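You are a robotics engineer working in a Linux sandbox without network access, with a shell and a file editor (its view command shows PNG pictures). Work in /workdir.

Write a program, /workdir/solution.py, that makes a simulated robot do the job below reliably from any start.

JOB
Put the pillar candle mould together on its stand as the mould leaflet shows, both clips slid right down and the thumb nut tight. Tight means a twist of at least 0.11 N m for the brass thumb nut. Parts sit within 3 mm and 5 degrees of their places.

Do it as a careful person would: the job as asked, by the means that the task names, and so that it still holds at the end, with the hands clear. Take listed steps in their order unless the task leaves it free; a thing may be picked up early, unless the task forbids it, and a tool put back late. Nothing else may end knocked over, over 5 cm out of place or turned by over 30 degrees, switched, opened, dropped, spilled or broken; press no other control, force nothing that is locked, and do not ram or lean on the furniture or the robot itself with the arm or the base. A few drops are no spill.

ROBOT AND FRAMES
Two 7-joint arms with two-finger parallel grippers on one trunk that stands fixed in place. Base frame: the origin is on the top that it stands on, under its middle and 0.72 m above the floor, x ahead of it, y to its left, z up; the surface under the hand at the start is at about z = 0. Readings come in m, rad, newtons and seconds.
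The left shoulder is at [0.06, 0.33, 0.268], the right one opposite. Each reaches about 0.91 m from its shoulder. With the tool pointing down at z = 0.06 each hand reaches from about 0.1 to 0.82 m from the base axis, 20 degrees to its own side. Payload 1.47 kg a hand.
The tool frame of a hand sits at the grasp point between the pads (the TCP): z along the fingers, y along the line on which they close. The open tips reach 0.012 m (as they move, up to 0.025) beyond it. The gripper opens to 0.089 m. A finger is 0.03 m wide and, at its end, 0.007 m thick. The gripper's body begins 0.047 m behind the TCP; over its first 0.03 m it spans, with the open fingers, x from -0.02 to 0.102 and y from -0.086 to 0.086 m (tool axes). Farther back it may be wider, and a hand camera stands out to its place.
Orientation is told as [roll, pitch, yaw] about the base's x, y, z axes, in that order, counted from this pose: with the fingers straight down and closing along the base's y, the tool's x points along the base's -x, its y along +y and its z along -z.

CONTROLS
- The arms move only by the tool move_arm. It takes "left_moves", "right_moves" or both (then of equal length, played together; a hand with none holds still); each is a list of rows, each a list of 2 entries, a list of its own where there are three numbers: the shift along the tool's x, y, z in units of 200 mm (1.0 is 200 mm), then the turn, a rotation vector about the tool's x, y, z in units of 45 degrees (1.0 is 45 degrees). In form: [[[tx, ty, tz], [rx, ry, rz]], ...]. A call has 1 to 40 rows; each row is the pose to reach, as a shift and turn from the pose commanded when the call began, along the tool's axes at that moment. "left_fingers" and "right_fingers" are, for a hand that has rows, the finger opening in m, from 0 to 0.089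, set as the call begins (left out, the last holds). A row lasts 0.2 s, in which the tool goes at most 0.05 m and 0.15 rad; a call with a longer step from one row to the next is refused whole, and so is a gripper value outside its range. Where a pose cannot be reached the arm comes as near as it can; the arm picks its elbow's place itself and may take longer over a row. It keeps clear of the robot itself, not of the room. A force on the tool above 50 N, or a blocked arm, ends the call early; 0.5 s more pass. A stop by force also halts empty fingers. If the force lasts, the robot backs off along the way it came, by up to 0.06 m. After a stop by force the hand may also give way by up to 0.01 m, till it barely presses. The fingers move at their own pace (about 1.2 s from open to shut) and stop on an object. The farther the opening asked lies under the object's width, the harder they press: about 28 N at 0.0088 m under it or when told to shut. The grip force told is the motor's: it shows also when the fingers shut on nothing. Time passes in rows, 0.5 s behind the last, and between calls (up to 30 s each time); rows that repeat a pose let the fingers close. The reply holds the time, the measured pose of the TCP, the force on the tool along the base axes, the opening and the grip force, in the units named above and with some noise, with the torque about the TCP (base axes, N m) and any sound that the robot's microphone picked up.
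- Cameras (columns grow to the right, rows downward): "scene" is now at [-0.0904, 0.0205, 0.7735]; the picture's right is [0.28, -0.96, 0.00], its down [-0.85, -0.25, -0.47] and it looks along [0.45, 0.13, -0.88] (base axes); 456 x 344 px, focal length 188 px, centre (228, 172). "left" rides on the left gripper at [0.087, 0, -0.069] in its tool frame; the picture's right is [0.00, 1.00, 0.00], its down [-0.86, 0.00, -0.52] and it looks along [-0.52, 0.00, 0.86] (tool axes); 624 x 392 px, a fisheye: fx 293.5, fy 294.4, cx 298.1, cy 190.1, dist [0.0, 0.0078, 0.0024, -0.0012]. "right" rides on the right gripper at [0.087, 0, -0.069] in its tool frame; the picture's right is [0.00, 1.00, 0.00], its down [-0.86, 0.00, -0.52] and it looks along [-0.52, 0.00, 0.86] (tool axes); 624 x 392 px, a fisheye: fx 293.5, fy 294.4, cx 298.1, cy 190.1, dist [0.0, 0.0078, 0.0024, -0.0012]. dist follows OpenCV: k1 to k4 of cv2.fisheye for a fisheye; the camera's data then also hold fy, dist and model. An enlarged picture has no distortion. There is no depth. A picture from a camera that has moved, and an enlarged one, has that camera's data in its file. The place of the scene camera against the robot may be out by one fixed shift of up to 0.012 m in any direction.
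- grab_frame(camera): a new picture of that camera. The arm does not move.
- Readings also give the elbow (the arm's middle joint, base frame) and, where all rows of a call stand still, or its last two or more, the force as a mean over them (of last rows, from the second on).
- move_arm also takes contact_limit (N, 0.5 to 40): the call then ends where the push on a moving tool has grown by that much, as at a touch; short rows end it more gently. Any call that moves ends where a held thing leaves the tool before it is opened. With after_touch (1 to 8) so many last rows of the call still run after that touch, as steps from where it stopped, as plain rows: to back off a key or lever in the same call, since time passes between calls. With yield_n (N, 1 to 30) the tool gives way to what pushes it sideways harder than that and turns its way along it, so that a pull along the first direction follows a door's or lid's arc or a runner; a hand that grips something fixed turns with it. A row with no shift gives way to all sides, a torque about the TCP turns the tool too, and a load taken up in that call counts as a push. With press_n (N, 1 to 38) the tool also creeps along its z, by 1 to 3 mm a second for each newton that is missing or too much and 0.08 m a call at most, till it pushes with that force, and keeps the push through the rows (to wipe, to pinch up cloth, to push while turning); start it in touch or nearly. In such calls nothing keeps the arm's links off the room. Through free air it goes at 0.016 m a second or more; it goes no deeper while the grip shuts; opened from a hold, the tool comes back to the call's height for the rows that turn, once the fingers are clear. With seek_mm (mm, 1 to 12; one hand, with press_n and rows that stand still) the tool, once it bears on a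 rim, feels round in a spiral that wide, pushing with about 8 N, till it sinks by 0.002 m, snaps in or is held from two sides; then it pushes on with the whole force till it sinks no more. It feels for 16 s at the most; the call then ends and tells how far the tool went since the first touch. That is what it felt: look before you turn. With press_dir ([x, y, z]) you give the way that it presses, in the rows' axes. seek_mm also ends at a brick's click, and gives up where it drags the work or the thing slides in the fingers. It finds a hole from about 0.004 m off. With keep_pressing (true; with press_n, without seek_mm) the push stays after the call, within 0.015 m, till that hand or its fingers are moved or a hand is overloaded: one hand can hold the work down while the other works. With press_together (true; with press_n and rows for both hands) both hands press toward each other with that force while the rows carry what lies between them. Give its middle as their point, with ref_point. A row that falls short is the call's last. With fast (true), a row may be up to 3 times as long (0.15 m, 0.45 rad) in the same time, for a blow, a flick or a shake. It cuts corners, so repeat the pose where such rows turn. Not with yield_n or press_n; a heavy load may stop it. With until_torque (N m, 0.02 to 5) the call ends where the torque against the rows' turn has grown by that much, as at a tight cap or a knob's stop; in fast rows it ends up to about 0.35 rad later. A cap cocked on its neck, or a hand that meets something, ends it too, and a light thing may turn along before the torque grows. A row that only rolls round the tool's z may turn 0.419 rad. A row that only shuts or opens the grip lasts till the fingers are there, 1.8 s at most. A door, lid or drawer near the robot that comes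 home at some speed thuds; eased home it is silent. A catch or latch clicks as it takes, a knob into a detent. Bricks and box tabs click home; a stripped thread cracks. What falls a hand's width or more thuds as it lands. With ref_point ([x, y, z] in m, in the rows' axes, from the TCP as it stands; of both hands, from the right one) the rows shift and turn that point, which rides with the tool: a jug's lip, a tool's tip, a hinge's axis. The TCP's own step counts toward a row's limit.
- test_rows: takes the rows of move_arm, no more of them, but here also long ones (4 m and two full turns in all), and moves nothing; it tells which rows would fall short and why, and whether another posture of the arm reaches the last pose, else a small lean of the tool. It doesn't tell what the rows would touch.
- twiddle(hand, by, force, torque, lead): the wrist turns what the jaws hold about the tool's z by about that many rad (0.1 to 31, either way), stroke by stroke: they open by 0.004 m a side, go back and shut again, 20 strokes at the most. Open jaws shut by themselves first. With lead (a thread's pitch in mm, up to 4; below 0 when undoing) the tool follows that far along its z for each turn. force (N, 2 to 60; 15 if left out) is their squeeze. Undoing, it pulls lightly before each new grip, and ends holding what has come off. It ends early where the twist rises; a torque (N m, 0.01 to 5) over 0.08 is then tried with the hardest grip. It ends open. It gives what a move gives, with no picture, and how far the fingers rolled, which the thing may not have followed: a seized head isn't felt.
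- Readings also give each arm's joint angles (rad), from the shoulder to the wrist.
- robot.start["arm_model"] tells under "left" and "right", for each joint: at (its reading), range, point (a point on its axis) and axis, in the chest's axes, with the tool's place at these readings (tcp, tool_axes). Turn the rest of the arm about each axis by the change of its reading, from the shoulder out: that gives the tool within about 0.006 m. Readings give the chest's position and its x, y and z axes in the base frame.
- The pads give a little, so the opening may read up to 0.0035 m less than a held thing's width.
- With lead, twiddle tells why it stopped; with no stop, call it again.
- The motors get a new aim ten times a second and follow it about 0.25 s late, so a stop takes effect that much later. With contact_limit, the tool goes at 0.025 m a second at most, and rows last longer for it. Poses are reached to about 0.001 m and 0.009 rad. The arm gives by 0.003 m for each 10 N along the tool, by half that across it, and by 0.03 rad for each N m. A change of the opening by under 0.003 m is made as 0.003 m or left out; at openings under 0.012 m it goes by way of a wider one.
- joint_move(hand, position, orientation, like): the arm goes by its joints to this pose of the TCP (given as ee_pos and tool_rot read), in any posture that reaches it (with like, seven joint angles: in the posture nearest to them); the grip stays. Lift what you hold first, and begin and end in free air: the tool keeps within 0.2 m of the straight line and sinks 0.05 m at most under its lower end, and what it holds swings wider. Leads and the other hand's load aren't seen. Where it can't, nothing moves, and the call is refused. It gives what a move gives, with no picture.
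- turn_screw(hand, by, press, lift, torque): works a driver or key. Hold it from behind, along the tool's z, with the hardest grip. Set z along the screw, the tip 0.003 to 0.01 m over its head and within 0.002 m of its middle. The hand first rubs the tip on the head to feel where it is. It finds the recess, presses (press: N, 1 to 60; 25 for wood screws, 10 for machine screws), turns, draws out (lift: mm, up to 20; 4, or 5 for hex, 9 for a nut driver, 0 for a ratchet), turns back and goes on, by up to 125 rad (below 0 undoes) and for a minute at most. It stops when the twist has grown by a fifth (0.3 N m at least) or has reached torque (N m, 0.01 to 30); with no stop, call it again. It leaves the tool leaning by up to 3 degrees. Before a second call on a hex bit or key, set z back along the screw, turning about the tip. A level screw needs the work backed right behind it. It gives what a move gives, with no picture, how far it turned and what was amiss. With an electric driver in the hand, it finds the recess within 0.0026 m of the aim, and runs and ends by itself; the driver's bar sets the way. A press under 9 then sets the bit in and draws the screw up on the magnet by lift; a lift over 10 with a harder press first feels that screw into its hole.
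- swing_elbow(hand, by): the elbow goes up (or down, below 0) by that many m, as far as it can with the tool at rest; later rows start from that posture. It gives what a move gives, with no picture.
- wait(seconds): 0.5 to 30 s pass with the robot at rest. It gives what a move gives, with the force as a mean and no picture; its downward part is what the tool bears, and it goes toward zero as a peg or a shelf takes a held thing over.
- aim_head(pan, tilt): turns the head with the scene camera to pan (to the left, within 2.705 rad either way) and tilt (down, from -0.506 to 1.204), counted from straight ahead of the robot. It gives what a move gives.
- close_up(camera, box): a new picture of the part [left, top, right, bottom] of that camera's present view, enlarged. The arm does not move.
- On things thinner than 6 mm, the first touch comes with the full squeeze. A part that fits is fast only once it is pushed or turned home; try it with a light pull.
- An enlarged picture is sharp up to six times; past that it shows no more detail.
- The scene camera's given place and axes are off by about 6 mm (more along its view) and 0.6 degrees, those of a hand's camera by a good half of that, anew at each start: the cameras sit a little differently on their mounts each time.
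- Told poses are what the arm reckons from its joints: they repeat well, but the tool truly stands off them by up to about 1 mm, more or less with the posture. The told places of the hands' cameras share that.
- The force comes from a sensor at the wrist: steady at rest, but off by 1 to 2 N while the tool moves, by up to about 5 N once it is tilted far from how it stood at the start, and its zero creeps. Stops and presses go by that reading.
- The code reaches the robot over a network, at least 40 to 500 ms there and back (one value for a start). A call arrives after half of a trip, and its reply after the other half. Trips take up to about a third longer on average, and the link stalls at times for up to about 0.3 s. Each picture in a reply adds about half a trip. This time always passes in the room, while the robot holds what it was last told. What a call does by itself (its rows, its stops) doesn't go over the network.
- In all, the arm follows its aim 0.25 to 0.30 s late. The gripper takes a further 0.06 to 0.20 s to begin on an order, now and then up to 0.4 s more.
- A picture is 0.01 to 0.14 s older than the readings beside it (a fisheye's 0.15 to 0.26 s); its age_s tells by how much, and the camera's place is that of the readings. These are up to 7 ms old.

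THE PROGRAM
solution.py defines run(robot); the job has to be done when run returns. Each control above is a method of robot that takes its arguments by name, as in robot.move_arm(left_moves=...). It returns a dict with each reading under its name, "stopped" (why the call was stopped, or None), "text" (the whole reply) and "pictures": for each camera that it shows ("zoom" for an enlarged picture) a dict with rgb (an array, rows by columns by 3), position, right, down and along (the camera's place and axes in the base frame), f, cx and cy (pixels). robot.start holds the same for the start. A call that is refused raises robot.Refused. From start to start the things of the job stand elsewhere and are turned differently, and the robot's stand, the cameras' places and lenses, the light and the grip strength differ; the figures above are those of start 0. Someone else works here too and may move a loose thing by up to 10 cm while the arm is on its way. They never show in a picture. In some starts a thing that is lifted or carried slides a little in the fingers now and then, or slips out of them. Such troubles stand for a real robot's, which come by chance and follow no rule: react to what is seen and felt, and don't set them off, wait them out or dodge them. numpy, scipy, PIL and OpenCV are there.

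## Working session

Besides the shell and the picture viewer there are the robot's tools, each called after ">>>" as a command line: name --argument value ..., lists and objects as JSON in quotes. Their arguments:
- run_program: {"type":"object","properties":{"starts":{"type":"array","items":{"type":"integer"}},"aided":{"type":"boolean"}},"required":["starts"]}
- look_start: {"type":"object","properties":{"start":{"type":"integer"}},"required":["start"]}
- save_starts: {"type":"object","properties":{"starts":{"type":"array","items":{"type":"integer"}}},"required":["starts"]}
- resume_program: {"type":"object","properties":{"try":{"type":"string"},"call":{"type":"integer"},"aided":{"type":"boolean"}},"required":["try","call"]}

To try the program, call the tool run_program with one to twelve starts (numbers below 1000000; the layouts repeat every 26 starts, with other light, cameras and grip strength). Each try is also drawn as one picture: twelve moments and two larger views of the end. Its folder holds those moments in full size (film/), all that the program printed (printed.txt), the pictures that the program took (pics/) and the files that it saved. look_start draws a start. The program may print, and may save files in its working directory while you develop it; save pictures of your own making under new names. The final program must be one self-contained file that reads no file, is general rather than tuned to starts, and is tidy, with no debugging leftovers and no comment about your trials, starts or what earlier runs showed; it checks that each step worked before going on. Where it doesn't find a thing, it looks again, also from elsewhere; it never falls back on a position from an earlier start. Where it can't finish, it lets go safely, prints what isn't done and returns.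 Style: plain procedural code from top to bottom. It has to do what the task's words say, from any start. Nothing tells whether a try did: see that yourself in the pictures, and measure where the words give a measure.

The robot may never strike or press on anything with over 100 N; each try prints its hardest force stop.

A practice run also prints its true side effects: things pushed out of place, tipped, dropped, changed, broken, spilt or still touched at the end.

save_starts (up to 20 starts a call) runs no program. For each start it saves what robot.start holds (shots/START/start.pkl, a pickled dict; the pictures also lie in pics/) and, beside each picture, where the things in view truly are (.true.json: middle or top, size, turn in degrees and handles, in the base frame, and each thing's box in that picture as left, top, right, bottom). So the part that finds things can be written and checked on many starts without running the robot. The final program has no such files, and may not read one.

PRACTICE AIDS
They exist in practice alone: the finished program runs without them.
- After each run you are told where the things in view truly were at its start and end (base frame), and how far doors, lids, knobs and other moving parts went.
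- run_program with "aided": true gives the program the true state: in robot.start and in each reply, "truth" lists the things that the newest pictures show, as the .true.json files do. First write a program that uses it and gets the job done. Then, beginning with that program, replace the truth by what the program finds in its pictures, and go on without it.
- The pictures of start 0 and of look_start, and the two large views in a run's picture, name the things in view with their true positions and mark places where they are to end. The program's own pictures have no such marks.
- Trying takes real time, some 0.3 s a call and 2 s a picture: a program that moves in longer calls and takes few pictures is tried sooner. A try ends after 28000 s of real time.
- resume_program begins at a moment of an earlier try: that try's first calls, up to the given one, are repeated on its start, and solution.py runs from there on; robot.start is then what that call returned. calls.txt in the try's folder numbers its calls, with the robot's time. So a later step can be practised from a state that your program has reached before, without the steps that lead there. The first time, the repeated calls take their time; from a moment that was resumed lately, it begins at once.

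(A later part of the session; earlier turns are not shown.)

```bash
cd /workdir && cat dev/src/50_planning.py dev/src/70_job.py
```

```text
# ---------------------------------------------------------------- choosing grips and ways

# Where a part can be pinched, in mm: the middle of the two faces, the axis across them, the width,
# and half the faces' size, level and upright.
PINCHES = {
    "seal": [((0, 0, 4.5), Y, 48.8, (0, 4.5))],
    "half": [((0, 2.9, z), X, 80, (2.6, 8)) for z in (71, 55, 40, 25, 9)]
            + [((x, 2.9, z), Y, 5.3, (2, 7)) for x in (-38, 38) for z in (67, 13)] + [((0, 25, 40), Z, 80, (9, 2))],
    "clip": [((0, 0, z), axis, width, (size, 10))
             for z in (60, 35, 10) for axis, width, size in ((Y, 19, 5.8), (X, 11.7, 9))],
    "collar": [((0, 0, 16), Y, 59, (0, 9))],
    "bar": [((x, 0, 5), axis, width, (14, size))
            for x in (0, -22, 22) for axis, width, size in ((Y, 16, 5), (Z, 10, 8))] + [((0, 0, 5), X, 76, (8, 5))],
    "nut": [((0, 0, 6), Y, 26, (0, 5))],
}


def open_gap(width):
    return min(WIDE, width + 10 * MM)


@cache
def grips_for(kind):
    """Tool poses in the part's frame, with the width held, a cost, and a number shared by like grips."""
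    grips, family = [], 0
    for middle, axis, width, size in PINCHES[kind]:
        face = np.array([(x, 0, z) for x in np.linspace(-1, 1, 5) for z in np.linspace(-1, 1, 9)]) * [size[0], 0, size[1]]
        lever = norm(np.array(middle) - SHAPES[kind]["middle"] / MM)
        for tilt in range(-180, 180, 15):
            placings = []
            for aside, depth in product((0, -5, 5, -9, 9, -13, 13, -15.5, 15.5), (-1, 0.5, 1.5, 2.5, 3.5, 5, 7, 10)):
                touched = carry(frame((aside, 0, -depth), -tilt * DEG * Y), face)
                inside = np.minimum(16 - abs(touched[:, 0]), -touched[:, 2])
                if inside.max() > 1.4:
                    span = norm(np.ptp(touched[inside > 0], axis=0))
                    cost = 6 / min(inside.max(), 8) + 5 / np.clip(span, 1, 14) + 0.015 * abs(aside) + 0.01 * lever
                    placings.append((cost, frame((-aside * MM, 0, depth * MM - tip_reach(width * MM)))))
            for spin, side in product(range(0, 180, 15) if kind in ROUND else [0], (0, np.pi)):
                base = frame(np.array(middle) * MM, spin * DEG * Z) @ turned(np.cross(Y, axis) * np.pi / 2)
                base = base @ turned(np.pi * X) @ turned(side * Z) @ turned(tilt * DEG * Y)
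                family += 1
                grips += [(base @ placing, width * MM, cost, family) for cost, placing in sorted(placings, key=first)]
    return [np.array(column) for column in zip(*grips)]


def surroundings(cell, thing):
    """Height maps of all but this thing, widened for the fingers, for the hand's body and for travel."""
    heights = relief(cell, [thing])
    return dict(exact=heights, fingers=widened(heights, 1), body=widened(heights, 6),
                travel=np.maximum(widened(relief(cell, [thing] + things_of(cell, "arm base")), 22), 0.08))


def hand_fits(maps, pose, width, gap, spare=0.8 * MM):
    fingers, body = hand_points(width, gap)
    return headroom(maps["fingers"], pose, fingers) > spare and headroom(maps["body"], pose, body) > spare + 2 * MM


def grip_fits(kind, grip, width):
    """Whether the hand touches the part with the faces of its pads only."""
    points = carry(inverse(grip), SHAPES[kind]["sparse"])[:, None]
    boxes = np.vstack([hand_boxes(width), hand_boxes(open_gap(width))]) + np.array([[-1, 1, -2], [1, -1, 2]]) * MM
    return not any(np.all((some > boxes[:, 0]) & (some < boxes[:, 1]), axis=2).any() for some in (points[::17], points))


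def route(cell, hand, maps, start, roll, goal, load=()):
    """Waypoints that go up, pass over everything with the load and come down on the goal; and the last roll."""
    poses, roll = swing(cell, hand, start, roll, goal)
    points = np.vstack([box_points(np.vstack([hand_boxes(0.02), hand_boxes(WIDE)]), 0.025), *load])
    levels = np.array(poses)[:, 2, 3]
    needed = levels + np.maximum(0, 0.018 - headroom(maps["travel"], np.array(poses), points))
    needed = np.max([needed, np.r_[needed[1:], 0], np.r_[0, needed[:-1]]], axis=0)
    needed = np.minimum(np.maximum.accumulate(needed), np.maximum.accumulate(needed[::-1])[::-1])
    return [raised(pose, lift) for pose, lift in zip(poses, needed - levels)] + [goal], roll


def can_visit(cell, hand, maps, goals, load=()):
    """Whether the arm can go to these poses in turn; it carries the load from the first one on."""
    start, roll, rows = cell["aim"][hand], wrist_roll(cell, hand), []
    for goal in goals:
        waypoints, roll = route(cell, hand, maps, start, roll, goal, load if rows or cell["held"] else ())
        if not np.isfinite(strain(cell, hand, np.array(waypoints[2:]))).all():
            return False
        start, rows = goal, rows + waypoints[:-2:2] + waypoints[-2:]
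    return in_reach(cell, hand, rows)


def travel(cell, hand, maps, goal, fingers=None):
    """Go to the goal over everything that is in the way, with whatever the hand holds."""
    held = cell["held"]
    load = [carry(inverse(held["grip"]), SHAPES[held["thing"]["kind"]]["corners"])] if held else ()
    waypoints = route(cell, hand, maps, cell["aim"][hand], wrist_roll(cell, hand), goal, load)[0]
    cell["last hand"] = hand
    arrived = move(cell, hand, waypoints, fingers, 0.025 if held else 0.04)
    expect(not held or holding(cell), "a part slipped out of the fingers on the way")
    expect(arrived, "the arm was stopped on its way")


def carry_options(cell, thing, maps, goals, steepest=np.pi):
    """Ways to take the thing to one of these goals, which come with a cost and differ only in place and yaw."""
    grips, widths, costs, families = grips_for(thing["kind"])
    ends = np.array([thing["pose"] @ grips, goals[0][1] @ grips])
    usable = (-ends[..., 2, 2].max(0) > np.cos(65 * DEG)) & (-grips[:, 2, 2] >= np.cos(steepest))
    costs = costs.copy()
    for width in np.unique(widths[usable]):
        some = np.flatnonzero(usable & (widths == width))
        fingers = hand_points(width, open_gap(width))[0]
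        tips = fingers[fingers[:, 2] > fingers[:, 2].max() - MM]
        usable[some] = headroom(maps["fingers"], ends[:, some], tips).min(0) > 0.8 * MM
        costs[some] += 0.4 * (headroom(maps["body"], ends[0, some], tips) < 1.8 * MM)
    ranked = np.flatnonzero(usable)[np.argsort(costs[usable], kind="stable")]
    chosen = {}
    for k in ranked:
        fixed_ends = ends[:1 + (len(goals) == 1), k]
        if families[k] not in chosen and all(hand_fits(maps, end, widths[k], open_gap(widths[k])) for end in fixed_ends):
            if thing["kind"] in ROUND or grip_fits(thing["kind"], grips[k], widths[k]):
                chosen[families[k]] = k
    options, places = [], np.array([goal for _, goal in goals])
    for hand, k in product(cell["hands"], chosen.values()):
        totals = costs[k] + strain(cell, hand, ends[0, k]) + strain(cell, hand, places @ grips[k])
        totals += np.array([cost for cost, _ in goals]) + 2 * arm_terms(cell, hand, ends[0, k])[1]
        options += [(totals[n], dict(hand=hand, thing=thing, grip=grips[k], width=widths[k], goal=places[n]))
                    for n in np.argsort(totals)[:12:3] if np.isfinite(totals[n])]
    return options


def best_option(cell, maps, options):
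    """The cheapest of the options that touches nothing and that the arm can follow."""
    refused = []
    for _, plan in sorted(options, key=first):
        hand, thing, width = plan["hand"], plan["thing"], plan["width"]
        ends = np.array([thing["pose"] @ plan["grip"], plan["goal"] @ plan["grip"]])
        likeness = [abs(ends - others).max(axis=(1, 2)) < 0.28 for other, others in refused if other == hand]
        if any(like.all() for like in likeness) or np.max(np.sum(likeness, axis=0)) >= 3:
            continue
        if hand_fits(maps, ends[1], width, open_gap(width)):
            if can_visit(cell, hand, maps, ends, [carry(inverse(plan["grip"]), SHAPES[thing["kind"]]["corners"])]):
                return dict(plan, maps=maps)
            refused.append((hand, ends))
        if len(refused) > 40:
            break
    return None


def open_seats(cell, kind):
    seats = [stand_pose(cell) @ seat for seat in SEATS[kind]]
    taken = [thing["pose"] for thing in things_of(cell, kind) if not thing["loose"]]
    return [seat for seat in seats if not any(len(seats) == 1 or apart(seat, pose)[1] < 1 for pose in taken)]


def release_pose(kind, seat):
    """Where the fingers let a part go: the seal just on the rod, the nut on the thread, a half leaning back."""
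    if kind == "half":
        return seat @ frame(0.026 * Y, -3 * DEG * X) @ frame(-0.0258 * Y)
    return raised(seat, {"seal": 0.1145, "nut": 0.004}.get(kind, 0))


def fitting_plan(cell, thing):
    """A way to take the part from where it lies straight onto the stand, or None. The nearer seat is the harder one."""
    if thing["pose"][2, 2] < 0.7:
        return None
    kind, maps, options = thing["kind"], surroundings(cell, thing), []
    spins = range(0, 360, 15 if kind in ROUND else 180 if kind == "bar" else 360)
    for seat in open_seats(cell, kind):
        middle = carry(seat, SHAPES[kind]["middle"])
        distance = min(norm((middle - shoulder(cell, hand))[:2]) for hand in cell["hands"])
        goals = [(40 * min(distance, 0.2), release_pose(kind, seat) @ turned(spin * DEG * Z)) for spin in spins]
        options += [(cost, dict(plan, seat=seat)) for cost, plan in carry_options(cell, thing, maps, goals, 32 * DEG)
                    if kind != "half" or plan["width"] > 0.05]
    return best_option(cell, maps, options)


def resting_goals(cell, thing, maps, rest):
    """Poses on free spots of the bench; upright, a part best faces the arm as it will on the stand."""
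    goals = []
    for cost, spot in free_spots(cell, maps["exact"], points_of(thing, "middle")):
        hand = min(cell["hands"], key=lambda hand: norm(spot - shoulder(cell, hand)))
        swung = heading(spot - shoulder(cell, hand)) - heading(stand_pose(cell)[:3, 3] - shoulder(cell, hand))
        headings = np.array([heading(seat[:3, 0]) + swung for seat in open_seats(cell, thing["kind"])])
        for yaw in np.arange(0, 360, 15) * DEG:
            askew = abs(wrapped(headings - yaw)).min() * (thing["kind"] in ("half", "clip") and rest[2, 2] > 0.5)
            goals.append((cost + 0.4 * askew, frame(spot, yaw * Z) @ rest))
    return [(cost, goal) for cost, goal in goals
            if not any(all(apart(goal, pose) < [0.06, 50 * DEG]) for pose in [thing["pose"], *thing["been"]])]


def shifting_plan(cell, thing):
    """A way to set the part down on a free spot, nearer to upright if that can be done, or None."""
    kind, maps, options = thing["kind"], surroundings(cell, thing), []
    for quarters in RESTS[kind] + [-X, 2 * X]:
        rest = resting(kind, quarters)
        slant = np.arccos(abs(rest[2, 2]) if kind in FLIPS and kind not in TELLTALES else rest[2, 2])
        goals = [(cost + 6 * slant, goal) for cost, goal in resting_goals(cell, thing, maps, rest)]
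        if goals and slant < angle_between(Z, thing["pose"][:3, 2]) + 40 * DEG:
            options += carry_options(cell, thing, maps, goals)
    return best_option(cell, maps, options)


def lies_on(upper, lower):
    high, low = points_of(upper), points_of(lower)
    gaps = cKDTree(low[:, :2]).query(high[:, :2])[0]
    return (gaps < 1.2 * MM).sum() > 5 and np.percentile(high[gaps < 1.2 * MM, 2], 10) > np.median(low[:, 2])


def neighbours(cell, thing, distance):
    """The other loose parts within this distance, nearest first."""
    others = [(norm((points_of(other, "middle") - points_of(thing, "middle"))[:2]), other)
              for other in cell["things"] if other["loose"] and other is not thing]
    return [other for gap, other in sorted(others, key=first) if gap < distance]


def next_plan(cell, parts):
    """Fit one of these parts; failing that, shift one, or else what lies on it or crowds it."""
    free = [part for part in parts if not any(lies_on(other, part) for other in neighbours(cell, part, 0.09))]
    crowd = [other for part in parts for other in neighbours(cell, part, 0.12)]
    for planner, thing in [(fitting_plan, part) for part in free] + [(shifting_plan, part) for part in free + crowd]:
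        plan = planner(cell, thing)
        if plan:
            return plan
    return None


def reach_with_empty_hand(cell, maps, poses, gap):
    """Of these poses over the stand, the easiest for either hand; it is returned with that hand."""
    options = [(strain(cell, hand, pose) + 0.5 * abs(arm_terms(cell, hand, pose)[5]), hand, pose)
               for hand in cell["hands"] for pose in poses]
    for cost, hand, pose in sorted(options, key=first):
        if np.isfinite(cost) and hand_fits(maps, pose, gap, gap) and can_visit(cell, hand, maps, [pose]):
            return hand, pose
    raise RuntimeError("no hand can reach the stand")
# ---------------------------------------------------------------- the job

NUT_TORQUE = 0.16
SURE = 20


def find(cell, kind):
    """Look for the parts of this kind, from more places if need be; others that are missing are noted too."""
    for places in (LOOKOUTS, MORE_LOOKOUTS):
        look_around(cell, [kind] if kind == "stand" else SEATS, [kind], places)
        for thing in cell["things"]:
            thing["doubted"] = False


def get_ready(cell):
    """Find the stand, calibrate the cameras of the hands that reach it, and survey the bench."""
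    for hand in HANDS:
        park(cell, hand)
    find(cell, "stand")
    expect(things_of(cell, "stand"), "the stand was not found")
    cell["hands"] = [hand for hand in HANDS if arm_terms(cell, hand, stand_pose(cell))[1] < 0.6]
    for hand in cell["hands"]:
        calibrate(cell, hand)
    cell["ground"] = new_ground()
    look_around(cell, SEATS, [], LOOKOUTS)


def advance(cell, kind):
    """Do the next thing that brings a part of this kind nearer to its seat."""
    find(cell, kind)
    parts = [thing for thing in things_of(cell, kind) if thing["loose"]]
    expect(parts, f"no {kind} was found")
    for part in parts:
        cell["focus"] = part
        if over_seat(cell, part):
            if kind == "nut":
                screw_down(cell, part)
            elif kind in ("seal", "clip") and seat_error(cell, part)[1] > 1.5 * MM:
                push_down(cell, part)
                if seat_error(cell, part)[1] > 5 * MM:
                    return
            if not seated(cell, part):
                inspect(cell, part, lambda: seated(cell, part), 2)
            if seated(cell, part):
                part["loose"] = False
                return
        elif kind in TELLTALES and part["pose"][2, 2] < 0.7 and part["sureness"] < SURE:
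            inspect(cell, part, lambda: part["sureness"] >= SURE, 8)
    plan = next_plan(cell, parts)
    expect(plan, f"there is no way to grip the {kind}")
    if pick_up(cell, plan):
        if "seat" in plan:
            fit_on(cell, plan)
        else:
            set_down(cell, plan["goal"])
    park(cell, plan["hand"])


def recover(cell):
    """Put back what is still held, take both hands away, and doubt where the loose parts are."""
    for thing in cell["things"]:
        thing["doubted"] = thing["loose"]
    if holding(cell):
        put_aside(cell)
    elif cell["held"]:
        forget(cell, cell["held"]["thing"])
        cell["held"] = None
    for hand in HANDS:
        if cell["aim"][hand][2, 3] < 0.17:
            lift_clear(cell, hand, 0.18 - cell["aim"][hand][2, 3])
        park(cell, hand)


def attempt(cell, action, *arguments):
    """Do this, and say what went wrong if it fails. True if it went well."""
    try:
        action(cell, *arguments)
    except Exception as trouble:
        print(f"Setback: {trouble}.")
        return False
    return True


def persist(cell, tries, done, action, *arguments):
    """Repeat the action until done() holds, tidying up after each setback."""
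    for _ in range(tries):
        if not done() and not attempt(cell, action, *arguments):
            attempt(cell, recover) or attempt(cell, recover)
    return done()


def run(robot):
    cell = new_cell(robot)
    get_ready(cell)
    for kind in SEATS:
        if not persist(cell, 12, lambda: not open_seats(cell, kind), advance, kind):
            print(f"Not done: the {kind} and what follows it.")
            return
    print("The mould is assembled and the nut is tight.")
```

```bash
cd /workdir && cat dev/src/60_handling.py; cat dev/debug.py dev/build.py dev/off.py dev/ed.py dev/brief.sh
```

```text
# ---------------------------------------------------------------- handling the parts

def holding(cell):
    held = cell["held"]
    return bool(held) and abs(opening(cell, held["hand"]) - held["width"]) < 4.5 * MM


def lift_clear(cell, hand, height):
    """Draw the hand straight up, slowly at first."""
    aim = cell["aim"][hand]
    return move(cell, hand, between(aim, raised(aim, min(height, 0.02)), 0.005) + [raised(aim, height)], length=0.015)


def inspect(cell, thing, enough, most):
    """Look at a part from its ends and sides until enough() holds, so many times at the most."""
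    middle, maps = points_of(thing, "middle"), surroundings(cell, None)
    hand = min(cell["hands"], key=lambda hand: norm(middle - shoulder(cell, hand)))
    yaw = heading(thing["pose"][:3, 2] if thing["pose"][2, 2] < 0.7 else thing["pose"][:3, :3] @ (X + Y))
    cell["focus"] = thing
    for turn, tilt in ((0, 0), (180, 0), (35, 15), (215, 15), (-35, 15), (145, 15), (70, -20), (-110, -20)):
        goal = frame(middle, (yaw + turn * DEG) * Z) @ turned(np.pi * X) @ turned(tilt * DEG * Y) @ frame((0.04, 0, -0.1))
        goal = raised(goal, max(0, 0.02 - headroom(maps["travel"], goal, np.vstack(hand_points(WIDE, WIDE)))))
        if not enough() and thing["looks"] < most and can_visit(cell, hand, maps, [goal]):
            thing["looks"] += 1
            travel(cell, hand, maps, goal, WIDE)
            expect(measure(cell, hand, thing) is not False, f"the {thing['kind']} is no longer where it was")
    park(cell, hand)


def pick_up(cell, plan):
    """Look again from just above, then grip the part and lift it. False if it lies too far off for the plan."""
    hand, thing, grip, width, maps = (plan[key] for key in ("hand", "thing", "grip", "width", "maps"))
    planned, gap, name = thing["pose"], open_gap(width), thing["kind"]
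    lowest = carry(planned @ grip, np.vstack(hand_points(width, gap)))[:, 2].min()
    cell["focus"] = thing
    travel(cell, hand, maps, raised(planned @ grip, max(0.05, 0.1 - lowest)), WIDE)
    for other in neighbours(cell, thing, 0.2):
        expect(measure(cell, hand, other) is not False, f"a {other['kind']} is no longer where it was")
    expect(measure(cell, hand, thing, 3 * MM, 3 * DEG), f"the {name} is no longer where it was")
    goal = thing["pose"] @ grip
    goal = raised(goal, np.clip(0.8 * MM - headroom(maps["fingers"], goal, hand_points(width, gap)[0]), 0, MM))
    if any(apart(planned, thing["pose"]) > [6 * MM, 6 * DEG]) or not hand_fits(maps, goal, width, gap, 0.3 * MM):
        return False
    move(cell, hand, [raised(goal, cell["aim"][hand][2, 3] - goal[2, 3])])
    set_fingers(cell, hand, gap)
    move(cell, hand, [goal], length=0.005, contact_limit=6)
    expect(apart(goal, tool_pose(cell, hand))[0] < 2.5 * MM, f"the fingers met something on the way to the {name}")
    there = measure(cell, hand, thing)
    expect(there is not False and apart(goal, thing["pose"] @ grip)[0] < 4 * MM, f"the {name} is not between the fingers")
    set_fingers(cell, hand, max(0, width - 10 * MM))
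    cell["held"] = dict(plan, grip=inverse(thing["pose"]) @ tool_pose(cell, hand), origin=thing["pose"])
    expect(holding(cell), f"the fingers missed the {name}")
    expect(lift_clear(cell, hand, 0.03) and holding(cell), f"the {name} slipped out as it was lifted")
    return True


def measure_held(cell):
    """Measure how the part sits in the fingers now. The rubber seal is a little squashed there."""
    held = cell["held"]
    hand, thing = held["hand"], held["thing"]
    expect(holding(cell), f"the {thing['kind']} slipped out of the fingers")
    model = SHAPES[thing["kind"]]
    if thing["kind"] == "seal":
        squash = np.eye(3) - (1 - opening(cell, hand) / held["width"]) * np.outer(held["grip"][:3, 1], held["grip"][:3, 1])
        model = dict(model, points=model["points"] @ squash, triangles=model["triangles"] @ squash)
    thing["pose"] = tool_pose(cell, hand) @ inverse(held["grip"])
    seen = measure(cell, hand, thing, 2 * MM, 3 * DEG, model) or measure(cell, hand, thing, 5 * MM, 10 * DEG, model)
    expect(seen, f"the {thing['kind']} can't be made out in the fingers")
    held["grip"] = inverse(thing["pose"]) @ tool_pose(cell, hand)


def let_go(cell, rise, expected=None):
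    """Open the fingers, draw the hand up and see where the part stays."""
    held, cell["held"] = cell["held"], None
    hand, thing = held["hand"], held["thing"]
    thing.update(pose=tool_pose(cell, hand) @ inverse(held["grip"]) if expected is None else expected, looks=0)
    set_fingers(cell, hand, open_gap(held["width"]))
    lift_clear(cell, hand, rise)
    set_fingers(cell, hand, WIDE)
    return measure(cell, hand, thing, 3 * MM, 4 * DEG)


def set_down(cell, goal):
    """Stand the held part on the bench at this pose."""
    held = cell["held"]
    hand = held["hand"]
    held["thing"]["been"].append(goal)
    travel(cell, hand, held["maps"], raised(goal @ held["grip"], 0.03))
    measure_held(cell)
    move(cell, hand, [raised(goal @ held["grip"], 0.03)])
    if move(cell, hand, [raised(goal @ held["grip"], 4 * MM)], length=0.004, contact_limit=5):
        move(cell, hand, [raised(goal @ held["grip"], -3 * MM)], length=0.001, contact_limit=3)
    expect(let_go(cell, 0.08), f"the {held['thing']['kind']} did not stay where it was put")


def put_aside(cell):
    """Set the held part down on a free spot, lying as it did; or else where it was taken from."""
    held = cell["held"]
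    hand, origin = held["hand"], dict(held["thing"], pose=held["origin"])
    foot = np.r_[points_of(origin, "middle")[:2], points_of(origin, "corners")[:, 2].min()]
    goals = [frame(spot, yaw * DEG * Z) @ frame(-foot) @ origin["pose"]
             for _, spot in free_spots(cell, held["maps"]["exact"], foot) for yaw in (0, 60, -60)]
    goals = (goal for goal in goals if hand_fits(held["maps"], raised(goal @ held["grip"], 6 * MM), held["width"], WIDE)
             and can_visit(cell, hand, held["maps"], [goal @ held["grip"]]))
    set_down(cell, next(goals, origin["pose"]))


def sight_stand(cell, hand):
    """How the stand lies against its known pose, as this hand sees it from here."""
    stand = things_of(cell, "stand")[0]
    known = stand["pose"]
    view = screened(cell, close_view(cell, hand, points_of(stand, "points")), stand)
    matched, seen = fit(SHAPES["stand"], known, view, 1.5 * MM)
    shift = carry(seen, 0.05 * Z) - carry(known, 0.05 * Z)
    return frame(shift * (matched > 0.45 and norm(shift) < 2 * MM))


def line_up(cell, hand, goal):
    """Go to the goal; gives the shift that makes up for most of what the arm lags there."""
    move(cell, hand, [goal], length=0.005, contact_limit=6)
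    return frame(0.6 * (goal[:3, 3] - tool_pose(cell, hand)[:3, 3]) * [1, 1, 0])


def lower_into(cell, goal, mouth):
    """Lower the held part to its goal; it meets its guide at the mouth's height above that. True if it got there."""
    held = cell["held"]
    hand, kind, end = held["hand"], held["thing"]["kind"], goal @ held["grip"]
    outward = {"half": unit(goal[:3, 1] * [1, 1, 0]), "clip": goal[:3, 0]}.get(kind, 0 * X)

    def beside(millimetres, height):
        return frame(millimetres * MM * outward + height * Z) @ end

    move(cell, hand, [beside(5 if kind == "half" else 1.5, cell["aim"][hand][2, 3] - end[2, 3])])
    if kind == "half" and not move(cell, hand, [beside(5, 0.03)], contact_limit=5):
        return False
    end = line_up(cell, hand, beside(0.8 if kind == "half" else 1.5, mouth + 3 * MM)) @ end
    entry = [beside(0, max(0, mouth - 0.01))]
    if kind == "clip":
        # Its back passes outside the flanges, then slides along them so that its lips get behind the beads.
        entry = [beside(1.5, mouth - 2 * MM), beside(-1, mouth - 2 * MM), beside(-1, mouth - 8 * MM)] + entry
    if kind == "seal":
        # It grips the rod harder than the fingers may grip it, so it only gets a light push here.
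        move(cell, hand, [end], length=0.0015, contact_limit=5)
        press_down(cell, hand, np.clip(cell["reading"][hand + "_grip_force"] / 3, 5, 10))
    elif move(cell, hand, entry, length=0.0015, contact_limit=12 if kind == "clip" else 7):
        move(cell, hand, [end], length=0.004, contact_limit=25)
        if kind != "nut":
            press_down(cell, hand, 15 if kind == "clip" else 6, 5)
    short = tool_pose(cell, hand)[2, 3] - end[2, 3]
    relax(cell, hand)
    return short < {"seal": 2 * MM, "nut": 3 * MM}.get(kind, 1.5 * MM)


def fit_on(cell, plan):
    """Take the held part over its seat, measure both, lower it in and let go."""
    hand, thing, kind = plan["hand"], plan["thing"], plan["thing"]["kind"]
    height = (inverse(stand_pose(cell)) @ plan["goal"])[2, 3]
    mouth = {"half": 0.026, "clip": 0.094, "collar": 0.094}.get(kind, ROD_TIP) - height
    hover = (0.094 if kind == "clip" else ROD_TIP) + 0.012 - height
    travel(cell, hand, plan["maps"], raised(plan["goal"] @ cell["held"]["grip"], hover))
    for x, y in ((0, 0), (0, 0), (0.7, 0), (-0.7, 0), (0, 0.8), (1.3, -0.4), (-1.3, -0.4)):
        measure_held(cell)
        goal = sight_stand(cell, hand) @ plan["goal"] @ frame((x * MM, y * MM, 0))
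        expect(all(apart(plan["grip"], cell["held"]["grip"]) < [12 * MM, 20 * DEG]), f"the {kind} has slid too far")
        if lower_into(cell, goal, mouth) or not holding(cell):
            expect(let_go(cell, 0.06, plan["seat"] if kind == "half" else None), f"the {kind} did not stay on the stand")
            return
        lift_clear(cell, hand, hover - (tool_pose(cell, hand) @ inverse(cell["held"]["grip"]) - goal)[2, 3])
    raise RuntimeError(f"the {kind} does not go in")


def nearest_seat(cell, thing):
    kind, pose = thing["kind"], thing["pose"]
    seats = [stand_pose(cell) @ seat @ turned(k * np.pi * Z) for seat in SEATS[kind] for k in range(1 + (kind == "bar"))]
    seat = min(seats, key=lambda seat: apart(seat, pose) @ [1, 0.01])
    return spun_like(seat, pose) if kind in ROUND else seat


def seat_error(cell, thing):
    """How far a part is from its nearest seat: level distance, height and angle."""
    seat = nearest_seat(cell, thing)
    offset = points_of(thing, "middle") - carry(seat, SHAPES[thing["kind"]]["middle"])
    return np.array([norm(offset[:2]), abs(offset[2]), apart(seat, thing["pose"])[1]])


def seated(cell, thing):
    return all(seat_error(cell, thing) < [2.3 * MM, 2.3 * MM, 3 * DEG])


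def over_seat(cell, thing):
    """Whether the part is on the rod or on its guides, however far down."""
    return all(seat_error(cell, thing)[::2] < [4 * MM, 16 * DEG]) and thing["pose"][2, 3] < ROD_TIP


def push_down(cell, thing):
    """Push the seal or a clip down with the finger tips astride the rod or the flanges.

    A seal that sits on the rod's tip is first pushed on squarely; for the rest of its way the hand leans clear.
    """
    kind, end, maps = thing["kind"], nearest_seat(cell, thing), surroundings(cell, thing)
    gap, top, yaws, tilts = 0.016, 0.012, range(0, 360, 15), (45, -39)
    if kind == "clip":
        gap, top, yaws, tilts = 0.012, 0.07, (0, 180), (10, -10, 25, -25)
    elif thing["pose"][2, 3] > 0.119:
        end, tilts = raised(end, 0.094), (0,)
    poses = [raised(end, top) @ turned(yaw * DEG * Z) @ turned(np.pi * X) @ turned(tilt * DEG * Y)
             @ frame((np.sign(tilt) * 0.016, 0, -tip_reach(gap))) for yaw, tilt in product(yaws, tilts)]
    hand, goal = reach_with_empty_hand(cell, maps, poses, gap)
    way = thing["pose"][2, 3] - end[2, 3] + 8 * MM
    above = raised(goal, max(way, ROD_TIP + 7 * MM - end[2, 3] if kind == "seal" else 0.06))
    travel(cell, hand, surroundings(cell, None), above, gap)
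    goal = line_up(cell, hand, raised(goal, way)) @ goal
    move(cell, hand, [raised(goal, MM)], length=0.003, contact_limit=40)
    for _ in range(3):
        if tool_pose(cell, hand)[2, 3] > goal[2, 3] + (0 if any(tilts) else 6 * MM):
            press_down(cell, hand, np.clip(force(cell, hand)[2] + 10, 20, 38), 10 if any(tilts) else 4)
    thing["pose"] = raised(end, max(0, tool_pose(cell, hand)[2, 3] - goal[2, 3]))
    move(cell, hand, [raised(above, 0.02)], length=0.01)
    set_fingers(cell, hand, WIDE)
    expect(measure(cell, hand, thing, 3 * MM, 3 * DEG), f"the {kind} is not where it was pushed")
    park(cell, hand)


def screw_down(cell, nut):
    """Take the nut from straight above, run it down the thread and tighten it."""
    seat, gap, maps = stand_pose(cell) @ SEATS["nut"][0], 0.036, surroundings(cell, nut)
    grip = turned(np.pi * X) @ frame(-(tip_reach(0.026) + 4 * MM) * Z)
    hand, goal = reach_with_empty_hand(cell, maps, [seat @ turned(yaw * DEG * Z) @ grip for yaw in range(0, 360, 15)], gap)
    for _ in range(8):
        travel(cell, hand, maps, raised(goal, 0.035), 0.06)
        expect(measure(cell, hand, nut) and over_seat(cell, nut), "the nut is not on the rod")
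        set_fingers(cell, hand, gap)
        onto = frame(points_of(nut, "middle") - carry(seat, SHAPES["nut"]["middle"])) @ goal
        onto = line_up(cell, hand, raised(onto, 0.012)) @ onto
        expect(move(cell, hand, [onto], length=0.004, contact_limit=6), "the fingers met something beside the nut")
        reply = note(cell, cell["robot"].twiddle(hand=hand, by=25, lead=0.8, torque=NUT_TORQUE))
        lift_clear(cell, hand, 0.03)
        if "torque" in (reply["stopped"] or ""):
            set_fingers(cell, hand, 0.06)
            expect(measure(cell, hand, nut) and seated(cell, nut), "the nut is tight before it is down")
            park(cell, hand)
            return
    raise RuntimeError("the nut does not get tight")


# ================================================================ DEV HOOKS
import time as _time, pickle as _pickle
_LOG=open('log.txt','w'); _C={}; _N=[0]; _T0=_time.time()
np.set_printoptions(suppress=True,linewidth=200)
_KIND={'red rubber seal':'seal','mould half':'half','blue mould clip':'clip','yellow pouring collar':'collar','centring bar':'bar','brass thumb nut':'nut','mould stand':'stand'}
_print=print
def log(*a): _print(f"[{_C.get('calls',0)}]",*a,file=_LOG,flush=True)
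import sys as _sys, traceback as _tb
def print(*a):
    _print(*a); log('PRINT',*a); e=_sys.exc_info()[1]
    if e is not None:
        _C['setbacks']=_C.get('setbacks',0)+1
        if not isinstance(e,RuntimeError): log('TRACE',' | '.join(f'{f.name}:{f.lineno}' for f in _tb.extract_tb(e.__traceback__) if f.name not in('_','<lambda>')),repr(e)[:200])
        if _C['setbacks']>MAX_SETBACKS: log('GIVE UP'); raise KeyboardInterrupt
def show(p): return f"{np.round(p[:3,3]*1e3,1).tolist()} {np.round(Rotation.from_matrix(p[:3,:3]).as_euler('xyz',degrees=True),1).tolist()}"
def _dump(v,m,pose,txt):
    im=v['rgb'][:,:,::-1].copy()
    if pose is not None:
        p,r=outline(m,pose,v)
        if len(p):
            idx,px,n=edge_index(v,carry(pose,p),r@pose[:3,:3].T)
            for q,g in zip(px,v['gaps'][idx]): cv2.circle(im,tuple(int(x*16) for x in q),18,(0,255,0) if g<2.1 else (0,0,255),-1,cv2.LINE_AA,4)
    cv2.putText(im,txt,(4,30),0,0.6,(255,255,0),2); _N[0]+=1; cv2.imwrite('m%03d.jpg'%_N[0],im); return 'm%03d'%_N[0]
def _wrap(name):
    def deco(f):
        g=globals()[name]; globals()[name]=lambda *a,**k: f(g,*a,**k)
    return deco
def _slim(v): return {k:x for k,x in v.items() if k not in('gaps','nearest','edge_points','edge_normals','edge_strength')}
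@_wrap('best_fit')
def _(g,model,pose,view,*a):
    r=g(model,pose,view,*a); _C['fit']=(view,model,pose,r); return r
@_wrap('measure')
def _(g,cell,hand,thing,*a):
    _C['fit']=None; r=g(cell,hand,thing,*a)
    if _C['fit']:
        v,m,p,(s,q)=_C['fit']; d=apart(p,spun_like(q,p) if thing['kind'] in ROUND else q); n=_dump(v,m,q,f"{thing['kind']} {s:.2f}")
        log('   ',n,thing['kind'],'held' if cell['held'] and cell['held']['thing'] is thing else '',f"{s:.2f} d={d[0]*1e3:.1f}mm {d[1]/DEG:.1f}deg",show(thing['pose']),f"sure {thing['sureness']:.0f}" if thing['kind'] in TELLTALES else '','' if r else 'FAILED')
        if s<0.7: _pickle.dump((_slim(v),thing['kind'],p,a[:2]),open(n+'.pkl','wb'))
    else: log('    unseen',thing['kind'])
    return r
@_wrap('sight_stand')
def _(g,cell,hand):
    r=g(cell,hand); log('    sight',np.round(r[:3,3]*1e3,1).tolist()); return r
@_wrap('search')
def _(g,kind,view,*a):
    t=_time.time(); r=g(kind,view,*a); n=_dump(view,SHAPES[kind],r[1],f"search {kind} {r[0]:.2f}"); log('   ',n,'search',kind,f"{r[0]:.2f} v={share_shown(SHAPES[kind],r[1],view) if r[1] is not None else 0:.1f}",show(r[1]) if r[1] is not None else '',f"{_time.time()-t:.1f}s")
    _pickle.dump((_slim(view),kind,a),open(n+'.pkl','wb'))
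    return r
@_wrap('send')
def _(g,cell,hand,poses,fingers=None,**o):
    r=g(cell,hand,poses,fingers,**o); e=(tool_pose(cell,hand)[:3,3]-poses[-1][:3,3])*1e3
    extra=[l[:170] for l in r['text'].split('\n') if not l.startswith(('left_','right_','chest','time_s','head')) and 'joints allow' not in l]
    if extra or norm(force(cell,hand))>3 or norm(e)>2 or r[hand+'_elbow'][2]<0.2: log('      move',hand,np.round(np.array(r[hand+'_ee_pos'])*1e3,1).tolist(),'err',np.round(e,1).tolist(),'F',r[hand+'_contact_force'],'open',r[hand+'_opening'],{k:x for k,x in o.items() if k in('contact_limit','press_n')},'elbow %.2f'%r[hand+'_elbow'][2],*extra[:2])
    return r
@_wrap('in_reach')
def _(g,cell,hand,w):
    r=g(cell,hand,w)
    if not r: log('      refused',hand,len(w),_C.get('text','')[:200].replace('\n',' '))
    return r
def _planlog(name):
    @_wrap(name)
    def _(g,cell,thing):
        t=_time.time(); p=g(cell,thing)
        log(name,thing['kind'],show(thing['pose']),f"{_time.time()-t:.1f}s",*([p['hand'],'w',round(p['width']*1e3),'grip',show(p['grip']),'goal',show(p['goal']),'tilts',[round(angle_between(-Z,(e@p['grip'])[:3,2])/DEG) for e in (thing['pose'],p['goal'])]] if p else ['NONE'])); return p
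_planlog('fitting_plan'); _planlog('shifting_plan')
def _trace(name):
    @_wrap(name)
    def _(g,cell,*a,**k):
        log(' ',name,*[x for x in a if isinstance(x,(str,tuple))]); r=g(cell,*a,**k)
        if name in('lower_into','pick_up') and not r: log(' ',name,'FALSE')
        if name=='calibrate': log('  mount',show(cell['mount'][a[0]]),'stand',show(stand_pose(cell)))
        return r
for _n in 'look_from calibrate inspect pick_up set_down fit_on lower_into push_down screw_down recover'.split(): _trace(_n)
def _save(cell,name): _pickle.dump({**{k:x for k,x in cell.items() if k not in('robot','held')},'ground':{k:np.float16(x) for k,x in cell['ground'].items() if k!='spots'},'start':{k:x for k,x in cell['robot'].start.items() if k!='pictures'}},open(name,'wb'))
@_wrap('advance')
def _(g,cell,kind):
    log('ADVANCE',kind,f"t={cell['reading']['time_s']} real={_time.time()-_T0:.0f}"); _save(cell,'cell%d.pkl'%_C['calls']); return g(cell,kind)
@_wrap('get_ready')
def _(g,cell):
    if RESUME:
        c=_pickle.loads(RESUME); cell.update({k:c[k] for k in('hands','mount','things')}); cell['ground'].update({k:np.float32(x) for k,x in c['ground'].items()}); return
    g(cell); h=relief(cell); cv2.imwrite('relief.png',cv2.applyColorMap(np.uint8(np.sqrt(np.clip(h,0,.28)/.28)*255),cv2.COLORMAP_TURBO)[::-2,::-2])
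    log('FOUND',[t['kind'] for t in cell['things'][2:]],'MISSING',missing(cell,SEATS))
    if STOP_AFTER_SURVEY: _save(cell,'cell.pkl'); SEATS.clear()
class _Spy:
    def __init__(s,r): s.r=r; s.start=r.start; s.Refused=r.Refused; _C['calls']=0
    def __getattr__(s,n):
        def f(**k):
            try: r=getattr(s.r,n)(**k)
            except s.Refused as e: _C['text']='REFUSED '+str(e); log('      REFUSED',n,str(e)[:150]); raise
            _C['calls']+=1; _C['text']=r['text']
            if n=='twiddle': log('      twiddle',[l for l in r['text'].split('\n') if not l.startswith(('left','right','chest','time'))])
            return r
        return f
@_wrap('run')
def _(g,robot):
    if RESUME: robot.start['pictures']={h:robot.grab_frame(camera=h)['pictures'][h] for h in HANDS}
    try: g(_Spy(robot))
    except KeyboardInterrupt: pass
    log('END real=%.0f'%(_time.time()-_T0))
RESUME=None; STOP_AFTER_SURVEY=False; MAX_SETBACKS=5
import sys,glob,re,zlib,base64,pickle
# build.py [final] [survey] [resume=path/cellN.pkl] [extra=file]
s='\n\n\n'.join(open(f).read().strip('\n') for f in sorted(glob.glob('/workdir/dev/src/*.py')))+'\n'
if 'final' not in sys.argv:
    s+=open('/workdir/dev/debug.py').read()
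    if 'survey' in sys.argv: s+='STOP_AFTER_SURVEY=True\n'
    for a in sys.argv:
        if a.startswith('resume='):
            c=pickle.load(open(a[7:],'rb')); c={k:c[k] for k in('hands','mount','things','ground')}
            s+='import zlib,base64\nRESUME=zlib.decompress(base64.b64decode(%r))\n'%base64.b64encode(zlib.compress(pickle.dumps(c)))
        if a.startswith('extra='): s+=open(a[6:]).read()
open('/workdir/solution.py','w').write(s); compile(s,'s','exec')
import glob,pickle,time
exec('\n\n'.join(open(f).read() for f in sorted(glob.glob('/workdir/dev/src/*.py'))))
np.set_printoptions(suppress=True,linewidth=200,precision=2)
def show(p): return f"{np.round(p[:3,3]*1e3,1).tolist()} {np.round(Rotation.from_matrix(p[:3,:3]).as_euler('xyz',degrees=True),1).tolist()}"
class Fake:
    class Refused(Exception): pass
    def test_rows(s,**k): return dict(text='ok')
def loadcell(p):
    c=pickle.load(open(p if p[0]=='/' else '/workdir/runs/'+p,'rb')); r=Fake(); r.start=c.pop('start'); g=new_ground(); g.update({k:np.float32(x) for k,x in c['ground'].items()})
    c.update(robot=r,held=None,ground=g); return c
def loadview(p):
    d=pickle.load(open('/workdir/runs/'+p,'rb')); find_edges(d[0]); return d
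def showplan(p):
    if not p: return print('NONE')
    print(p['hand'],'w',round(p['width']*1e3),'grip',show(p['grip']),'goal',show(p['goal']),'tilts',[round(angle_between(-Z,(e@p['grip'])[:3,2])/DEG) for e in (p['thing']['pose'],p['goal'])])
def crop(c,t,r=90,out='/tmp/r.png',h=None):
    h=relief(c) if h is None else h; i,j=map_index(h,points_of(t,'middle')); im=cv2.applyColorMap(np.uint8(np.sqrt(np.clip(h[i-r:i+r,j-r:j+r],0,.28)/.28)*255),cv2.COLORMAP_TURBO)[::-1,::-1]
    cv2.imwrite(out,cv2.resize(im,(624,624),interpolation=cv2.INTER_NEAREST))
def overlay(v,m,pose,txt='',edges=False):
    im=v['rgb'][:,:,::-1].copy()
    if edges:
        q=np.rint(v['edge_points'][1:]).astype(int).clip(0,np.array(im.shape[1::-1])-1); im[q[:,1],q[:,0]]=(255,0,255)
    p,r=outline(m,pose,v)
    if len(p):
        idx,px,n=edge_index(v,carry(pose,p),r@pose[:3,:3].T)
        for q,g in zip(px,v['gaps'][idx]): cv2.circle(im,tuple(int(x*16) for x in q),26,(0,255,0) if g<2.1 else (0,0,255),-1,cv2.LINE_AA,4)
    cv2.putText(im,txt,(4,30),0,0.7,(255,255,0),2); return cv2.copyMakeBorder(im,0,624-im.shape[0],0,624-im.shape[1],0) if max(im.shape[:2])<=624 else cv2.resize(im,(624,624))
def sheet(ims,cols=3,sc=0.6,out='/tmp/a.png'):
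    while len(ims)%cols: ims.append(ims[0]*0)
    cv2.imwrite(out,cv2.resize(np.vstack([np.hstack(ims[j:j+cols]) for j in range(0,len(ims),cols)]),None,fx=sc,fy=sc,interpolation=cv2.INTER_AREA))
def redo(names,edges=False):
    ims=[]
    for n in names:
        v,k,a=loadview(n.replace('_','_start')+'.pkl'); t=time.time(); r=search(k,v,*a); print(n,k,'%.2f'%r[0],show(r[1]),'spread %.0f %.1fs'%(a[2]*1e3,time.time()-t)); ims.append(overlay(v,SHAPES[k],r[1],n+' %.2f'%r[0],edges))
    return ims
import re
def sub(f,a,b,n=1):
    p='/workdir/dev/'+f if '/' in f or f=='debug.py' else __import__('glob').glob('/workdir/dev/src/%s*.py'%f)[0]
    s=open(p).read(); assert s.count(a)>=1,('NOT FOUND',f,a[:60]); assert n==0 or s.count(a)==n,('COUNT',s.count(a),a[:60]); open(p,'w').write(s.replace(a,b))
def func(f,name,new):
    p=__import__('glob').glob('/workdir/dev/src/%s*.py'%f)[0]; s=open(p).read()
    m=re.search(r'^def %s\(.*?(?=^\S(?<!\))|\Z)'%name,s[s.index('def %s('%name):][0:0]+s,flags=re.S|re.M)
    i=s.index('\ndef %s('%name)+1; m=re.search(r'\n\n\n(?=\S)|\n*\Z',s[i:]); j=i+m.start()
    open(p,'w').write(s[:i]+new.strip('\n')+s[j:] if new.strip() else s[:i]+s[j:].lstrip('\n'))
#!/bin/bash
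# brief.sh run [pattern] : key events
grep -E "${2:-plan |FAILED|FALSE|PRINT|TRACE|FOUND|REFUSED|stopped|END|inspect}" /workdir/runs/$1/log.txt | sed -E 's/ +/ /g; s/\.0([],])/\1/g; s/, /,/g' | cut -c1-${3:-210}
```

```bash
cd /workdir && ls runs/022_start7/*.pkl | grep cell | tr '\n' ' '; echo; dev/brief.sh 022_start7 'plan |ADVANCE|PRINT|refused' 200 | head -60
```

```text
runs/022_start7/cell105.pkl runs/022_start7/cell126.pkl runs/022_start7/cell150.pkl runs/022_start7/cell174.pkl runs/022_start7/cell197.pkl runs/022_start7/cell221.pkl runs/022_start7/cell245.pkl runs/022_start7/cell270.pkl runs/022_start7/cell291.pkl runs/022_start7/cell316.pkl runs/022_start7/cell339.pkl runs/022_start7/cell36.pkl runs/022_start7/cell362.pkl runs/022_start7/cell385.pkl runs/022_start7/cell61.pkl runs/022_start7/cell70.pkl runs/022_start7/cell79.pkl 
[36] ADVANCE seal t=77.4 real=74
[37] refused right 12 right hand would fall short: row 11,12 (row 11: the arm would meet the robot's body; short by 0.018 m and 0.07 rad; no clear posture reaches the last pose from here; it does with
[38] refused right 13 right hand would fall short: row 12,13 (row 12: the arm would meet the robot's body; short by 0.004 m and 0.0 rad; another posture of the arm reaches the last pose)
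[39] refused right 12 right hand would fall short: row 11,12 (row 11: the arm would meet the robot's body; short by 0.023 m and 0.14 rad; no clear posture reaches the last pose from here; it does with
[40] fitting_plan seal [274.2,-183.2,7] [4.5,13.4,13.3] 3.8s right w 49 grip [1.7,-3,26.4] [180,15,120] goal [185,-389.8,128.6] [0,0,-149.9] tilts [10,15]
[61] ADVANCE seal t=123.2 real=118
[70] ADVANCE seal t=141.6 real=133
[79] ADVANCE half t=170.5 real=159
[80] fitting_plan half [262.7,-61.9,7.3] [0.1,-0.1,0.4] 9.5s right w 80 grip [0,-4.1,67.1] [180,30,-90] goal [184.8,-389.8,15.5] [-3,0,90.1] tilts [30,27]
[105] ADVANCE half t=226.4 real=218
[105] ADVANCE half t=226.4 real=218
[106] refused right 18 right hand would fall short: row 18 (row 18: the arm would meet the robot's body; short by 0.112 m and 0.0 rad; no clear posture reaches the last pose from here; it does with th
[106] fitting_plan half [133.8,-0.7,6.1] [0.7,-0.3,69.3] 1.7s NONE
[107] shifting_plan half [133.8,-0.7,6.1] [0.7,-0.3,69.3] 6.9s right w 5 grip [-47,2.9,81.6] [180,0,0] goal [420.5,-118.7,0] [0,0,-30] tilts [1,0]
[126] ADVANCE half t=275.1 real=264
[127] fitting_plan half [420.5,-117.9,0.4] [0,0.2,-29.9] 0.6s right w 80 grip [-0,18.8,80.1] [180,15,90] goal [185.2,-389.8,15.5] [-3,0,-89.9] tilts [15,18]
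[150] ADVANCE half t=320.2 real=307
[150] ADVANCE clip t=320.2 real=307
[151] fitting_plan clip [239.6,-571.2,5.5] [-0.1,-0.2,-80.6] 1.6s right w 19 grip [15.4,0,57.8] [180,15,0] goal [185.1,-427.6,22.1] [0,0,-89.9] tilts [15,15]
[174] ADVANCE clip t=366.5 real=359
[174] ADVANCE clip t=366.5 real=359
[175] refused right 11 right hand would fall short: row 10,11 (row 10: the arm would meet the robot's body; short by 0.022 m and 0.192 rad; no clear posture reaches the last pose from here)
[176] refused right 11 right hand would fall short: row 10,11 (row 10: the arm would meet the robot's body; short by 0.011 m and 0.087 rad; no clear posture reaches the last pose from here; it does wi
[177] refused right 14 right hand would fall short: row 13,14 (row 13: the arm would meet the robot's body; short by 0.012 m and 0.122 rad; no clear posture reaches the last pose from here; it does wi
[177] fitting_plan clip [250.3,-634.5,6.1] [0,-0.1,-80.2] 2.5s NONE
[178] shifting_plan clip [250.3,-634.5,6.1] [0,-0.1,-80.2] 0.8s right w 19 grip [0,0,59.5] [180,0,0] goal [-4.5,-754.5,0] [0,0,-15] tilts [0,0]
[197] ADVANCE clip t=409.4 real=398
[198] refused right 16 right hand would fall short: row 15,16 (row 15: the arm would meet the robot's body; short by 0.008 m and 0.035 rad; no clear posture reaches the last pose from here; it does wi
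[199] refused right 17 right hand would fall short: row 16,17 (row 16: the arm would meet the robot's body; short by 0.032 m and 0.157 rad; no clear posture reaches the last pose from here)
[200] refused right 16 right hand would fall short: row 15,16 (row 15: the arm would meet the robot's body; short by 0.011 m and 0.052 rad; no clear posture reaches the last pose from here; it does wi
[201] refused right 17 right hand would fall short: row 16,17 (row 16: the arm would meet the robot's body; short by 0.024 m and 0.122 rad; no clear posture reaches the last pose from here; it does wi
[201] fitting_plan clip [-4.3,-755,-1.7] [-0.1,-0.4,-15.6] 4.1s NONE
[202] shifting_plan clip [-4.3,-755,-1.7] [-0.1,-0.4,-15.6] 1.7s right w 12 grip [0,0,60.9] [180,0,-90] goal [-4.5,-754.5,0] [0,0,45] tilts [0,0]
[221] ADVANCE clip t=454.0 real=439
[222] refused right 16 right hand would fall short: row 15,16 (row 15: the arm would meet the robot's body; short by 0.008 m and 0.017 rad; no clear posture reaches the last pose from here; it does wi
[223] refused right 17 right hand would fall short: row 15,16,17 (row 15: the arm would meet the robot's body; short by 0.006 m and 0.017 rad; no clear posture reaches the last pose from here; it does
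[224] refused right 17 right hand would fall short: row 16,17 (row 16: the arm would meet the robot's body; short by 0.027 m and 0.052 rad; no clear posture reaches the last pose from here; it does wi
[225] refused right 16 right hand would fall short: row 15,16 (row 15: the arm would meet the robot's body; short by 0.02 m and 0.035 rad; no clear posture reaches the last pose from here; it does wit
[225] fitting_plan clip [-3.3,-755.4,2.8] [0.6,0.1,44.8] 3.6s NONE
[226] shifting_plan clip [-3.3,-755.4,2.8] [0.6,0.1,44.8] 1.2s right w 19 grip [0,0,59.5] [-180,0,-180] goal [-4.5,-754.5,0] [0,0,105] tilts [1,0]
[245] ADVANCE clip t=498.3 real=479
[246] refused right 17 right hand would fall short: row 16,17 (row 16: the arm would meet the robot's body; short by 0.017 m and 0.017 rad; no clear posture reaches the last pose from here; it does wi
[247] refused right 17 right hand would fall short: row 15,16,17 (row 15: the arm would meet the robot's body; short by 0.009 m and 0.0 rad; no clear posture reaches the last pose from here)
[248] refused right 17 right hand would fall short: row 10,15,16,17 (row 10: joint 2,7 at its end (1 is at the shoulder); short by 0.016 m and 0.157 rad; no clear posture reaches the last pose from he
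[248] fitting_plan clip [-3.4,-754.2,0.2] [0,-0.1,104.8] 3.6s NONE
[249] shifting_plan clip [-3.4,-754.2,0.2] [0,-0.1,104.8] 1.9s right w 12 grip [0,0,60.9] [-180,0,90] goal [-4.5,-754.5,0] [0,0,-105] tilts [0,0]
[270] ADVANCE clip t=548.7 real=520
[271] refused right 17 right hand would fall short: row 16,17 (row 16: the arm would meet the robot's body; short by 0.028 m and 0.262 rad; no clear posture reaches the last pose from here)
[272] refused right 17 right hand would fall short: row 16,17 (row 16: the arm would meet the robot's body; short by 0.014 m and 0.122 rad; no clear posture reaches the last pose from here; it does wi
[272] fitting_plan clip [-4.2,-754.8,1.1] [-0.2,0.1,-104.1] 1.9s NONE
[273] shifting_plan clip [-4.2,-754.8,1.1] [-0.2,0.1,-104.1] 1.2s right w 12 grip [0,0,60.9] [-180,0,90] goal [-4.5,-754.5,0] [0,0,165] tilts [0,0]
[291] ADVANCE clip t=593.6 real=557
[292] refused right 17 right hand would fall short: row 16,17 (row 16: the arm would meet the robot's body; short by 0.016 m and 0.07 rad; no clear posture reaches the last pose from here; it does wit
[293] refused right 17 right hand would fall short: row 16,17 (row 16: the arm would meet the robot's body; short by 0.022 m and 0.279 rad; no clear posture reaches the last pose from here)
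[294] refused right 17 right hand would fall short: row 16,17 (row 16: the arm would meet the robot's body; short by 0.026 m and 0.105 rad; no clear posture reaches the last pose from here)
[295] refused right 17 right hand would fall short: row 16,17 (row 16: the arm would meet the robot's body; short by 0.014 m and 0.175 rad; no clear posture reaches the last pose from here; it does wi
[295] fitting_plan clip [-5.5,-754.8,1.4] [-0.3,-0,165.1] 4.4s NONE
[296] shifting_plan clip [-5.5,-754.8,1.4] [-0.3,-0,165.1] 1.8s right w 19 grip [0,0,59.5] [-180,0,-180] goal [379.5,-346.5,0] [0,0,120] tilts [0,0]
[316] ADVANCE clip t=642.1 real=602
[317] refused right 8 right hand would fall short: row 7,8 (row 7: the arm would meet the robot's body; short by 0.02 m and 0.052 rad; no clear posture reaches the last pose from here; it does with th
```

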